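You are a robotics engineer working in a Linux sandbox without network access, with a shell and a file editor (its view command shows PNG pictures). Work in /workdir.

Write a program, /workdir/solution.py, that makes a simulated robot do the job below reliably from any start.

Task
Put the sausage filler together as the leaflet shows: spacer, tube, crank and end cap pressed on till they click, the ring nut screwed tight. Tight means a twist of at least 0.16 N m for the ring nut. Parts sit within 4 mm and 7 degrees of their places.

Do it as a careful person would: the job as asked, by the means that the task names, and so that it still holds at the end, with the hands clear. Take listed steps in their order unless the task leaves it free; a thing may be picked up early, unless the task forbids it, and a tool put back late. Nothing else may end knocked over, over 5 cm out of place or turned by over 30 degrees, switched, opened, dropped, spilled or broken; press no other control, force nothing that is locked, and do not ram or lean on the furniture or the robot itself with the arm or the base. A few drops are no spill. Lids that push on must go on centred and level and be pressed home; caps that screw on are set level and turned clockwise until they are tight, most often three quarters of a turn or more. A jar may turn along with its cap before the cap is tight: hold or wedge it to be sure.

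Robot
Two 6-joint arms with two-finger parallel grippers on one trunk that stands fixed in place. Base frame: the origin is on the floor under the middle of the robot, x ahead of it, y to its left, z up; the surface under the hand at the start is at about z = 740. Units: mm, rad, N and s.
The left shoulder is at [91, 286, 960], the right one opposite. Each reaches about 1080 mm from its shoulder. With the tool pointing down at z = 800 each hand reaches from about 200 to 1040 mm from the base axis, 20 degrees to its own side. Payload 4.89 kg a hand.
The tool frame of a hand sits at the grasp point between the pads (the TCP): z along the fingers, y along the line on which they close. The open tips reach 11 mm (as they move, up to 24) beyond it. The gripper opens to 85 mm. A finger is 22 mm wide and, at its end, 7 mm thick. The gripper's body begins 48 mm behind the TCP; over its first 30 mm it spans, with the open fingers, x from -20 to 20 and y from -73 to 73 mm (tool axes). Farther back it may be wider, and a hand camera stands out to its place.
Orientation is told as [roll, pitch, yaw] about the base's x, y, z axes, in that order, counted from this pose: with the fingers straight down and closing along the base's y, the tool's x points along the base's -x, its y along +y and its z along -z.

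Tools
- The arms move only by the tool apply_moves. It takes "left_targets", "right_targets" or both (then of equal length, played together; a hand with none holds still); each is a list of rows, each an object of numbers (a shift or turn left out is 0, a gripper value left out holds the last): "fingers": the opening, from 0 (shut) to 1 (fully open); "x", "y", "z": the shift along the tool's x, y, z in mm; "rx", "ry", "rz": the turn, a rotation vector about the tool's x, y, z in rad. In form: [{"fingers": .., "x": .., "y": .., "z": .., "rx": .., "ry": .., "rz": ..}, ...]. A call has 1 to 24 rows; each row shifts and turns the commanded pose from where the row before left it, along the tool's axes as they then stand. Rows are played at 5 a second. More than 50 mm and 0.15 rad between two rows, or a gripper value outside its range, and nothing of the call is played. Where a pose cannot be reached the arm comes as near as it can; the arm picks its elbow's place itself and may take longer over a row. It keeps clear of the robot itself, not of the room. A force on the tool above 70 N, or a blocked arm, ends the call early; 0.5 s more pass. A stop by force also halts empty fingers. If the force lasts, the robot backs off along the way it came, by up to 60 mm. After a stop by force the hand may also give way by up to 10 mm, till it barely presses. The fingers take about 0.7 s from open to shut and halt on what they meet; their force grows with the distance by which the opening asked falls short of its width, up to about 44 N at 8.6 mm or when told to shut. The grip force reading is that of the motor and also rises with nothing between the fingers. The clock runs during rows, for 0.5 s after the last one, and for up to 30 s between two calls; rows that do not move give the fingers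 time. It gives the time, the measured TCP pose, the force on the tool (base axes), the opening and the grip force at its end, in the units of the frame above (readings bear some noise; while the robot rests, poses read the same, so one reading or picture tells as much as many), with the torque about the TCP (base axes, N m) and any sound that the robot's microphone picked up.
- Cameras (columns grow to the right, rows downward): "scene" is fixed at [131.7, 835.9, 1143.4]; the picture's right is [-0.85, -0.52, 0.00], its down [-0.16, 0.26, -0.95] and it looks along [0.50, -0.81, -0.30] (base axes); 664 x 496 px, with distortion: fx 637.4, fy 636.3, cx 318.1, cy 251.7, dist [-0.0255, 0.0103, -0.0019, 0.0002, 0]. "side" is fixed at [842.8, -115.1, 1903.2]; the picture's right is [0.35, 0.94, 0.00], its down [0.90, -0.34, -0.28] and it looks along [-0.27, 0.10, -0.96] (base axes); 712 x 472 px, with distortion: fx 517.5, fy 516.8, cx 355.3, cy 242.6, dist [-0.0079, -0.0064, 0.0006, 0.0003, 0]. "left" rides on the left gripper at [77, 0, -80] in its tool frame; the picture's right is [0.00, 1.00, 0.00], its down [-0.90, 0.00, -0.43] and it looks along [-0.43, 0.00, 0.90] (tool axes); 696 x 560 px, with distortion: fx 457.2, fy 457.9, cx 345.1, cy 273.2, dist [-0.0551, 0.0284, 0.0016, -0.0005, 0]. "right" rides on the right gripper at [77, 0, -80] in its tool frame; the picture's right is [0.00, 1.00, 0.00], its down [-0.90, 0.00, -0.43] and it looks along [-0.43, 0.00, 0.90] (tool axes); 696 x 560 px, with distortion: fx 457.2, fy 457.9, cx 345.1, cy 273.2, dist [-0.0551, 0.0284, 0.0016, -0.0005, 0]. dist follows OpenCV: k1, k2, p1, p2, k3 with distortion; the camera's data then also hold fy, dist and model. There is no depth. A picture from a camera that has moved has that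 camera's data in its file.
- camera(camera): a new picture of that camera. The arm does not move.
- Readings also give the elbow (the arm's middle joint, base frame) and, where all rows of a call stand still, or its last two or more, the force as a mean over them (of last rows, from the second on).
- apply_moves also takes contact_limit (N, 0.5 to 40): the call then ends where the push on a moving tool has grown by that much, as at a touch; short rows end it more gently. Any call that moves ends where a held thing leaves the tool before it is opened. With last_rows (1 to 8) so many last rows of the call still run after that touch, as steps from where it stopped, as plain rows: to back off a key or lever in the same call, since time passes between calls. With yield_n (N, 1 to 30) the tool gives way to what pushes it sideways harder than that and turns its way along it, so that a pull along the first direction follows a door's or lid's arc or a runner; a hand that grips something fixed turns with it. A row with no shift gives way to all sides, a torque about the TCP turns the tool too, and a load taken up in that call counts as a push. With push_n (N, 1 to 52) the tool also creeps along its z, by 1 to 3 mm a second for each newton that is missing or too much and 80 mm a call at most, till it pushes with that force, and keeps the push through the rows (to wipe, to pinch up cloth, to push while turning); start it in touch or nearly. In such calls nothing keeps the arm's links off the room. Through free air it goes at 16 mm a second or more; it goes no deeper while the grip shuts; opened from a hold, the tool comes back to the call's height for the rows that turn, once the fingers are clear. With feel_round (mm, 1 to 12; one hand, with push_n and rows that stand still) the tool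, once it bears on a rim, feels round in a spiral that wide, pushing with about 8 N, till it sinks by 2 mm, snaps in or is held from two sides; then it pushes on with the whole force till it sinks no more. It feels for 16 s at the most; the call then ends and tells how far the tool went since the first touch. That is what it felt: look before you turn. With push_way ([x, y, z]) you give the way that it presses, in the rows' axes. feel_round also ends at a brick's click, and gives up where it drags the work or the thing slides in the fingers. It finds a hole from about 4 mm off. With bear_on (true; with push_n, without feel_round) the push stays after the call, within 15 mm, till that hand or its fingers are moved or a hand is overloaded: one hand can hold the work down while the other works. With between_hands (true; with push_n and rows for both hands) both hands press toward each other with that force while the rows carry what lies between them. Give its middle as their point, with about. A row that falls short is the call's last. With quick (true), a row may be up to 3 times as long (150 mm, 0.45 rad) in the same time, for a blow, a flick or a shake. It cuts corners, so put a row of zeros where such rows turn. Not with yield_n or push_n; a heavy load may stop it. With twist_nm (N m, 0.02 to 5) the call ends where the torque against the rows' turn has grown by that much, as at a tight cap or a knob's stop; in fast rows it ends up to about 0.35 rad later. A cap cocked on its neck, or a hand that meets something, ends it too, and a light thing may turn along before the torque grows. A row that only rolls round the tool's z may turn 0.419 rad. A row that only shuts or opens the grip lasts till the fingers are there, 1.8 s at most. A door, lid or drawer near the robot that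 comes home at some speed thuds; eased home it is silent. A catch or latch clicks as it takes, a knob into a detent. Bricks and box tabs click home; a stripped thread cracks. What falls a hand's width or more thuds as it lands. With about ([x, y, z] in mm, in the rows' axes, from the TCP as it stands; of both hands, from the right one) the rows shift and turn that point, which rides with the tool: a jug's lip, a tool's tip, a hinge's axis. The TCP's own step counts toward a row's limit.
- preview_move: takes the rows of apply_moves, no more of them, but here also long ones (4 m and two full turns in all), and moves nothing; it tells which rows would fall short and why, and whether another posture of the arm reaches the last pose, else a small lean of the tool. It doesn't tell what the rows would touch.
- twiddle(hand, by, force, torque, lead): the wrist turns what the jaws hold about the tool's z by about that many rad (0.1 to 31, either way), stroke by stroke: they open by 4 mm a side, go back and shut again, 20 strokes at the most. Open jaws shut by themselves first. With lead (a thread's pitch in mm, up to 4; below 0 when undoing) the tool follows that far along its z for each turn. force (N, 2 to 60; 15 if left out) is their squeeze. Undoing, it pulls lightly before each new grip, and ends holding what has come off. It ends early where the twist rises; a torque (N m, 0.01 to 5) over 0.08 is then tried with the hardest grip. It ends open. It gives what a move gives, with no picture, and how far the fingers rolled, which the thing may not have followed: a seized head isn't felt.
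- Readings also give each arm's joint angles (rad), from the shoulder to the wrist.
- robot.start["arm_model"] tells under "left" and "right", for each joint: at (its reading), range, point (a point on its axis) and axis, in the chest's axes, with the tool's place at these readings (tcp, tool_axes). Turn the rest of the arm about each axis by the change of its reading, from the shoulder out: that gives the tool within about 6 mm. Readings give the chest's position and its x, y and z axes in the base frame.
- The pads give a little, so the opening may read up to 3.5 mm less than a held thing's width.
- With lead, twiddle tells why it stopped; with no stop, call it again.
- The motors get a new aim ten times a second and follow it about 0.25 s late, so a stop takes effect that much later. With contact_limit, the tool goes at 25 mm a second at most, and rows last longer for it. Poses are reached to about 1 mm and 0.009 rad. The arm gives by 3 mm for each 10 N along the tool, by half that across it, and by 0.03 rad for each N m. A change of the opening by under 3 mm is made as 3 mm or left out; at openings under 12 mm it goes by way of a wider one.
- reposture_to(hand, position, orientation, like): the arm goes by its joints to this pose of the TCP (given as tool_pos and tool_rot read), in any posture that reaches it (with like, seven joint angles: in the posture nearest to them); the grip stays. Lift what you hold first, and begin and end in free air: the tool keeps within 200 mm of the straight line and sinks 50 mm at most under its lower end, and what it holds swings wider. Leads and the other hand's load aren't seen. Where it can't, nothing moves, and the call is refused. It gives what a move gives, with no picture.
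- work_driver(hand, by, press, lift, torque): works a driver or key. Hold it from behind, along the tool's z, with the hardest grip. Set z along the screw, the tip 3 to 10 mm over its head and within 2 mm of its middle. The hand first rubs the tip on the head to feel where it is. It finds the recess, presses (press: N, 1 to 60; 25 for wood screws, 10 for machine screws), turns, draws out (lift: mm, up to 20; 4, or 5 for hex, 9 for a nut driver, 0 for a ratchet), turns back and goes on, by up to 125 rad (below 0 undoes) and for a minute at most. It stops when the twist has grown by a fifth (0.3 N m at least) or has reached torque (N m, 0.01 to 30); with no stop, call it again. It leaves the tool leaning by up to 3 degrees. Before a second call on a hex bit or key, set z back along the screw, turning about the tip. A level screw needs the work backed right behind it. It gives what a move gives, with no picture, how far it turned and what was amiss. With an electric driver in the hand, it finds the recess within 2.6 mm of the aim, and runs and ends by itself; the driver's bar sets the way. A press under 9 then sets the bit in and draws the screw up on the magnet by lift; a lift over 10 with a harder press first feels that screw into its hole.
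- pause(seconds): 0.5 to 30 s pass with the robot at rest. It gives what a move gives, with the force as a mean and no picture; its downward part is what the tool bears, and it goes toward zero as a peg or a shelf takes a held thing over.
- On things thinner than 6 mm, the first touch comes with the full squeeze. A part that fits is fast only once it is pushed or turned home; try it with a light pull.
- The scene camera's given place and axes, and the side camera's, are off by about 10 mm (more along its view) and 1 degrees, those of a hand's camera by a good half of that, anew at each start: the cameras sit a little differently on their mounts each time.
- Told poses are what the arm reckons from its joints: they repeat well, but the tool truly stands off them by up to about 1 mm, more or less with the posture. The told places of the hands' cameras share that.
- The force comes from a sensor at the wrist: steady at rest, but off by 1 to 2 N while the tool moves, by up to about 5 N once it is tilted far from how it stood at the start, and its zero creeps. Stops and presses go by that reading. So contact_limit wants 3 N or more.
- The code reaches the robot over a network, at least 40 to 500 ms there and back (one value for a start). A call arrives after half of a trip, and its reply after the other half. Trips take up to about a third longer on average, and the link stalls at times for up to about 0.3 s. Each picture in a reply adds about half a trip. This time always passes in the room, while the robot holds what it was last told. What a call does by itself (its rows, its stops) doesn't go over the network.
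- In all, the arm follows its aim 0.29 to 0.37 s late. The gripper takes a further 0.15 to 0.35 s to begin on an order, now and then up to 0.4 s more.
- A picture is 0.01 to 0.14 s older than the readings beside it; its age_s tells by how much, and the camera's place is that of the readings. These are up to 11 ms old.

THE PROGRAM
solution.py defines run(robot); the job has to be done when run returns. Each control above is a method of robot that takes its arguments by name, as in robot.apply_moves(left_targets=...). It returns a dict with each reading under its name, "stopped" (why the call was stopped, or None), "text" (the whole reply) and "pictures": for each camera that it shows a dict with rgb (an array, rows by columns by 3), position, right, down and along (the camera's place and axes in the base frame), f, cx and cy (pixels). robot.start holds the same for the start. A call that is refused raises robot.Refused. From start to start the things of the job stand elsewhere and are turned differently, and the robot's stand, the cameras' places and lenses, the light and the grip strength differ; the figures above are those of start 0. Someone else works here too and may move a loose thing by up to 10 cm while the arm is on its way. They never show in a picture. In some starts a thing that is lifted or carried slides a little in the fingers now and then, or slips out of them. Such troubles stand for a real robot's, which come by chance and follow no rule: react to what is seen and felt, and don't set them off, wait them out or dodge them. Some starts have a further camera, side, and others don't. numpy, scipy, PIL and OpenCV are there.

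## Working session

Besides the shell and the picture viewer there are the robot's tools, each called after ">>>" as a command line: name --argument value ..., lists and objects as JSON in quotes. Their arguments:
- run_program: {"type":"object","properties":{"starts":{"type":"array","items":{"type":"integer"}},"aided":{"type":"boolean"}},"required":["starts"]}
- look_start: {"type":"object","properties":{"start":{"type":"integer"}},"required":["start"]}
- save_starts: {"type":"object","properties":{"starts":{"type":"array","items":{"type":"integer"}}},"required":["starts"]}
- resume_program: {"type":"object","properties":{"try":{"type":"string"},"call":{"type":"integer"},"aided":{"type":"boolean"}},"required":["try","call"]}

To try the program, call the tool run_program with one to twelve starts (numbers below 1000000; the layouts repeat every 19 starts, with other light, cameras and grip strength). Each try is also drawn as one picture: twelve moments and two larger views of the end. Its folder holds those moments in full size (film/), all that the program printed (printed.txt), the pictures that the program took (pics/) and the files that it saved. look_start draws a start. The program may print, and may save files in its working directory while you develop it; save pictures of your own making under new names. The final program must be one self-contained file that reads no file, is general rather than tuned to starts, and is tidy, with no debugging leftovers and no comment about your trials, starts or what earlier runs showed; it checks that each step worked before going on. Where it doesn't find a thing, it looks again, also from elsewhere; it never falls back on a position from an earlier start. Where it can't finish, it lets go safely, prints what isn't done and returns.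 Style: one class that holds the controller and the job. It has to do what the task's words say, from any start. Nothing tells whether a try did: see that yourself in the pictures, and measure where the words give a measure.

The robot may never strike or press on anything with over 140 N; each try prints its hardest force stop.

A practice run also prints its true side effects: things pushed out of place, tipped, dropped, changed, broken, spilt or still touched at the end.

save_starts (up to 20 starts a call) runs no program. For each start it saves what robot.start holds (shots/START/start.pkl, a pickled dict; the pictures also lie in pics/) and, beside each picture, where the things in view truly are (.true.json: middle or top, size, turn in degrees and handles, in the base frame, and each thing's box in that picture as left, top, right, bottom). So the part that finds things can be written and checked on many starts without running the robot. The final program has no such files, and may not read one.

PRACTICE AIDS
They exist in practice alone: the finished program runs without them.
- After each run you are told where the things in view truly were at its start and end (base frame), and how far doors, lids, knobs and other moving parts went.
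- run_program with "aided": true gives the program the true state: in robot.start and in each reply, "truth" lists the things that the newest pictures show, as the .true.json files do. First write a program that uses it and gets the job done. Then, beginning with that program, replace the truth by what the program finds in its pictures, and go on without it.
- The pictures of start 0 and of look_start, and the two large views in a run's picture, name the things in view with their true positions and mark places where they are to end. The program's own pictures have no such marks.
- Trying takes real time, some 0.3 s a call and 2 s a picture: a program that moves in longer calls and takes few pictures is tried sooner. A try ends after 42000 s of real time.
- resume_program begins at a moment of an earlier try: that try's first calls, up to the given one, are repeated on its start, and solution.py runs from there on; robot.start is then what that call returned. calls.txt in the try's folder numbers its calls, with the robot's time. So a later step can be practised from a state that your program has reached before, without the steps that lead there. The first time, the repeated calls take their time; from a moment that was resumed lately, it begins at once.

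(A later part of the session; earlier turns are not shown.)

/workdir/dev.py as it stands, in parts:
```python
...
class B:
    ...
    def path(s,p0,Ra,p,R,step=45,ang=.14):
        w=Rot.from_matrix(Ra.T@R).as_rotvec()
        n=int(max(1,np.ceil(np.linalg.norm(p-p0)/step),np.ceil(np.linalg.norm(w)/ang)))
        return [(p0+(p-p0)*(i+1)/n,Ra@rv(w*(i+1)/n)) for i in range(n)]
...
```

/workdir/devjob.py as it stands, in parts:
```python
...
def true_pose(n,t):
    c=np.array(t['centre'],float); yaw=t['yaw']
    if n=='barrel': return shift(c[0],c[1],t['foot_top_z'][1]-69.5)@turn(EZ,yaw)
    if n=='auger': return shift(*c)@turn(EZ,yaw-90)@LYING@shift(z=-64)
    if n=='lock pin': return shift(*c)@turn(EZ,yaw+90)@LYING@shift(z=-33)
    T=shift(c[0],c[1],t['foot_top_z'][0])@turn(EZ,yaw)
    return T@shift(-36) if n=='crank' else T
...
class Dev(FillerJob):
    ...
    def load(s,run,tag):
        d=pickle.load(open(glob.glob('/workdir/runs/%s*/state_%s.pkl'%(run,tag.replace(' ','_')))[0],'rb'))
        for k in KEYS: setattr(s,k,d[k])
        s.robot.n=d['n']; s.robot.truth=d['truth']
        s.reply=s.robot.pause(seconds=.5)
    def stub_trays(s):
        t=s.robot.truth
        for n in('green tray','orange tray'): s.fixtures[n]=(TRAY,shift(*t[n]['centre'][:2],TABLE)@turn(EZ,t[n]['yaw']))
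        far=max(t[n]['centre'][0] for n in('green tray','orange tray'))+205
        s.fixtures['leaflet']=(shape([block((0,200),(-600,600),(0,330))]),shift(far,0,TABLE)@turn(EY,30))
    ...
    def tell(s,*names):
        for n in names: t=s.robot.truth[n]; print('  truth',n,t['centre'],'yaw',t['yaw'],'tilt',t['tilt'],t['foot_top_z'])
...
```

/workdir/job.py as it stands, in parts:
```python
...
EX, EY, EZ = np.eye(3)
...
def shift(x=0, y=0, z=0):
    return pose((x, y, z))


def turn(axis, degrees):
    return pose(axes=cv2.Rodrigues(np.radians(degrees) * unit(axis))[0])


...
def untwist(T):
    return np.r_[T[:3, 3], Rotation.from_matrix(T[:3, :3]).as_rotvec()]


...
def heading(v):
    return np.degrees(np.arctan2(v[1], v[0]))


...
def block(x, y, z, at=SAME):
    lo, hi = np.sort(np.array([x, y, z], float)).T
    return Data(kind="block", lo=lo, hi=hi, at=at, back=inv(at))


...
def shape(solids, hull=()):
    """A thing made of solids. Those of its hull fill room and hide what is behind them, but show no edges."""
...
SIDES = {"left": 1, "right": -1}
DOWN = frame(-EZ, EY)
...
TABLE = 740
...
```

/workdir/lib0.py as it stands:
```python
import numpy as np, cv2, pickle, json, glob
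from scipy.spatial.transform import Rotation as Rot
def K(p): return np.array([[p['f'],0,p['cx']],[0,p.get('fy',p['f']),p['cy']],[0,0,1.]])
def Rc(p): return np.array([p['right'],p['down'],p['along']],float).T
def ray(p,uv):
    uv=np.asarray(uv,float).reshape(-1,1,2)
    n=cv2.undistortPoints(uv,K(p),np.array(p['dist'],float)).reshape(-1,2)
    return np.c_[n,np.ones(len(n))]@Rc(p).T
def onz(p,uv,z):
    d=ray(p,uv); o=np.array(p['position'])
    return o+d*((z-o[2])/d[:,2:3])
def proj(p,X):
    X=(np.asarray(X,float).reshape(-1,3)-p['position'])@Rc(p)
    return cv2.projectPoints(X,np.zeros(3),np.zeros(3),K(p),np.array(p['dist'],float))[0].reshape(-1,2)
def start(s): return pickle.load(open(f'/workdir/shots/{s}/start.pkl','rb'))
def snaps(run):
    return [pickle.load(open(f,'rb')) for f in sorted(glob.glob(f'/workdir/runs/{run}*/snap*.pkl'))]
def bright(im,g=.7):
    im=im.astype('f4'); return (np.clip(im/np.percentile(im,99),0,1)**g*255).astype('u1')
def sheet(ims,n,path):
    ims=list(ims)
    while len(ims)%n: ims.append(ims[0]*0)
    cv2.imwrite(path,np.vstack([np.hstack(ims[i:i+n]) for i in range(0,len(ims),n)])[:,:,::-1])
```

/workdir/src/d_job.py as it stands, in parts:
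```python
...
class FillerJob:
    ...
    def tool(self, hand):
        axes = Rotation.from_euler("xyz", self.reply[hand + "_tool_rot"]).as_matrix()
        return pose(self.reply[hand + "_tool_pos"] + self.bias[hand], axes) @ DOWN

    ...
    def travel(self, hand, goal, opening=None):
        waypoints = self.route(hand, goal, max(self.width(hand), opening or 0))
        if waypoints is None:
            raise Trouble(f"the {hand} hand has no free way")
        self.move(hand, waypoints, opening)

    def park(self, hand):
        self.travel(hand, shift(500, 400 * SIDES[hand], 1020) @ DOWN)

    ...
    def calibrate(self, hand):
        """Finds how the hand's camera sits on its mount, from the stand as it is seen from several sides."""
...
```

View /workdir/tmp/a.png

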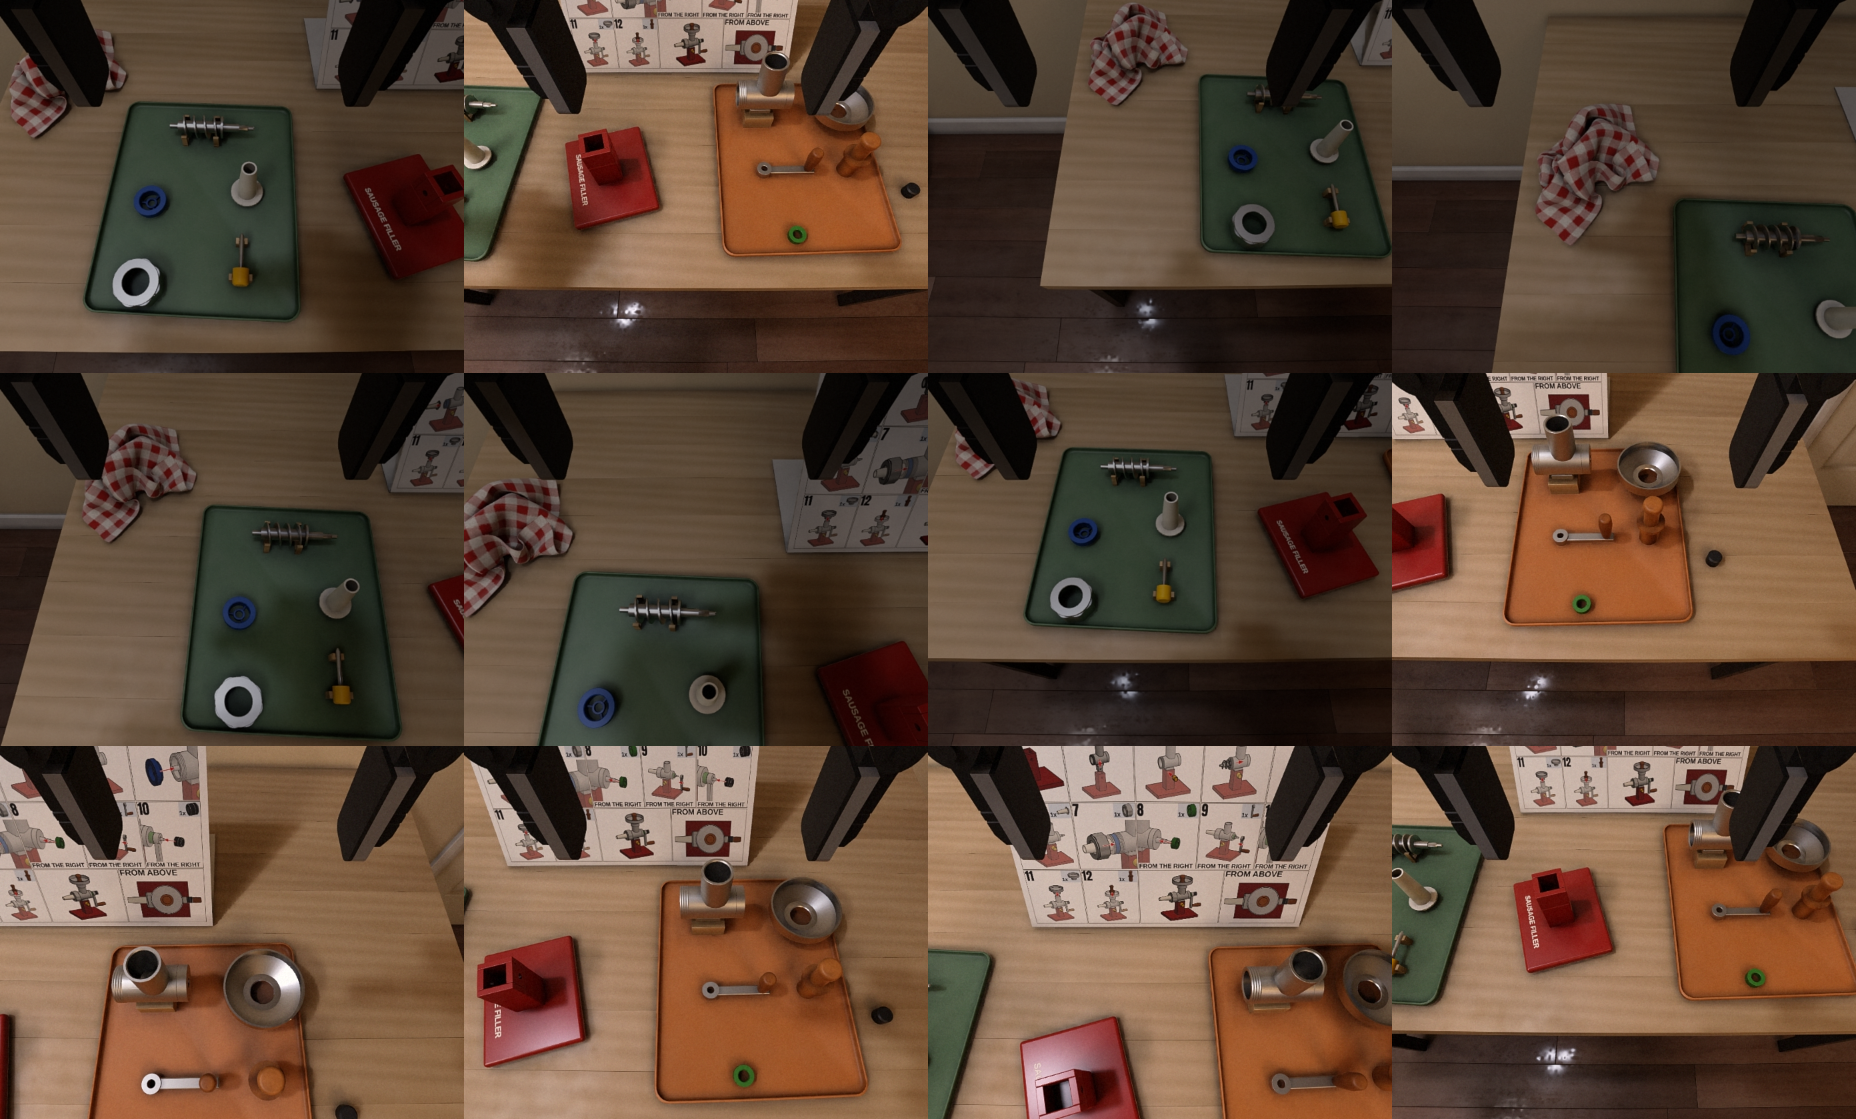

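```bash
cd /workdir && cat > solution.py <<'E'
import sys; sys.path.insert(0,'/workdir')
from devjob import *
def run(robot):
    j=Dev(robot)
    j.fixtures['unknown']=(shape([block((300,1200),(-800,800),(0,135))]),shift(z=TABLE))
    j.fixtures['leaflet']=(shape([block((0,200),(-600,600),(0,330))]),shift(830,0,TABLE)@turn(EY,30))
    for h in SIDES: j.park(h)
    raw=[]
    for h in SIDES:
        for x,y in ((520,420),(770,420),(650,300),(770,170),(520,170)):
            j.travel(h,shift(x,y*SIDES[h],1090)@DOWN,85)
            p=j.robot.camera(camera=h)['pictures'][h]
            raw.append(dict(hand=h,pic=p,tools={s:j.tool(s) for s in SIDES},truth=dict(j.robot.truth)))
        j.park(h)
    j.stub_trays(); j.places['stand']=true_pose('stand',j.robot.truth['stand'])@shift(4,-5)
    for h in ('right','left'):
        j.calibrate(h); x=untwist(j.mounts[h]); print(h,x[:3],np.degrees(x[3:]),j.places['stand'][:3,3],heading(j.places['stand'][:,0])); j.tell('stand')
        j.park(h)
    pickle.dump(dict(raw=raw,mounts=j.mounts,truth=j.robot.truth,stand=j.places['stand']),open('survey.pkl','wb'))
E
python - <<'E'
import pickle
for s in range(19):
    d=pickle.load(open(f'/workdir/shots/{s}/start.pkl','rb')); print(s,d['left_tool_pos'],d['left_tool_rot'],d['right_tool_pos'],d['right_tool_rot'],d['chest position'],list(d['pictures']))
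E
df -h /workdir | tail -1; du -sh runs
```

```text
0 [469.2, 377.7, 1058.5] [0.0, 0.0, 0.0] [536.8, -161.4, 1103.4] [0.0, 0.0, 0.0] [-0.0, 0.0, 960.0] ['scene', 'right', 'left', 'side']
1 [471.8, 442.4, 1046.0] [0.0, 0.0, 0.002] [555.9, -71.2, 1097.0] [0.002, 0.0, 0.0] [0.1, 0.0, 959.9] ['scene', 'right', 'left', 'side']
2 [661.3, 408.4, 1105.2] [0.0, 0.0, 0.0] [550.7, -103.3, 1067.4] [0.002, 0.0, 0.0] [0.1, 0.0, 959.9] ['scene', 'right', 'left', 'side']
3 [578.7, 397.3, 1047.7] [0.0, 0.0, 0.0] [581.9, -159.0, 1022.9] [0.0, 0.002, 0.0] [-0.0, -0.4, 959.9] ['scene', 'right', 'left', 'side']
4 [669.2, 423.9, 1061.1] [0.0, -0.002, 0.0] [656.5, -235.0, 1038.0] [0.0, 0.0, 0.0] [-0.0, 0.1, 959.9] ['scene', 'right', 'left', 'side']
5 [538.3, 155.6, 1108.1] [0.0, 0.0, 0.0] [525.5, -192.1, 1119.2] [0.0, 0.0, -0.001] [0.1, -0.1, 960.0] ['scene', 'right', 'left', 'side']
6 [620.3, 195.6, 1054.5] [0.0, 0.0, 0.0] [562.7, -232.3, 1024.9] [0.0, 0.0, -0.002] [0.1, -0.0, 960.0] ['scene', 'right', 'left', 'side']
7 [675.4, 356.9, 1080.7] [0.0, 0.0, 0.0] [593.9, -129.1, 1056.7] [0.0, -0.001, 0.0] [-0.0, 0.0, 960.1] ['scene', 'right', 'left', 'side']
8 [598.5, 177.8, 1073.7] [-0.002, 0.0, -0.002] [519.9, -209.4, 1106.1] [0.0, 0.0, 0.0] [0.1, -0.3, 959.8] ['scene', 'right', 'left', 'side']
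9 [466.0, 311.8, 1127.1] [-0.002, -0.002, 0.0] [527.7, -189.3, 1122.7] [0.0, 0.0, 0.0] [0.0, 0.0, 960.0] ['scene', 'right', 'left', 'side']
10 [605.6, 345.8, 1050.1] [0.0, 0.0, 0.002] [552.3, -96.4, 1100.6] [0.0, -0.003, 0.002] [0.0, 0.2, 960.0] ['scene', 'right', 'left', 'side']
11 [545.1, 374.5, 1095.4] [-0.002, -0.002, -0.002] [556.0, -72.2, 1068.8] [0.0, 0.0, 0.0] [-0.2, 0.0, 959.9] ['scene', 'right', 'left', 'side']
12 [515.0, 221.0, 1101.1] [0.0, 0.0, 0.0] [517.6, -214.9, 1060.2] [0.0, 0.0, 0.0] [0.1, -0.1, 959.9] ['scene', 'right', 'left', 'side']
13 [568.0, 269.4, 1083.6] [0.0, 0.001, 0.002] [567.7, -171.6, 1100.1] [0.0, 0.0, 0.0] [-0.0, 0.1, 960.1] ['scene', 'right', 'left', 'side']
14 [628.9, 375.4, 1085.9] [0.0, 0.0, 0.0] [510.7, -231.2, 1076.9] [0.0, 0.0, 0.0] [0.1, -0.2, 960.1] ['scene', 'right', 'left', 'side']
15 [497.9, 257.4, 1058.0] [0.0, -0.002, 0.0] [534.9, -168.7, 1126.1] [0.0, 0.0, 0.0] [0.1, 0.0, 960.0] ['scene', 'right', 'left', 'side']
16 [575.3, 325.3, 1052.9] [0.0, 0.0, 0.0] [535.9, -162.2, 1059.3] [-0.002, 0.002, 0.002] [0.1, 0.0, 960.0] ['scene', 'right', 'left', 'side']
17 [617.4, 368.2, 1045.3] [0.0, -0.002, 0.0] [634.0, -218.2, 1045.3] [0.0, -0.002, 0.0] [0.0, 0.1, 960.0] ['scene', 'right', 'left', 'side']
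18 [636.0, 300.5, 1059.7] [0.0, -0.002, 0.002] [614.7, -260.9, 1060.3] [0.0, 0.0, 0.0] [0.2, 0.0, 960.0] ['scene', 'right', 'left', 'side']
/dev/vda        252G  2.1G   80G   3% /
499M	runs
```

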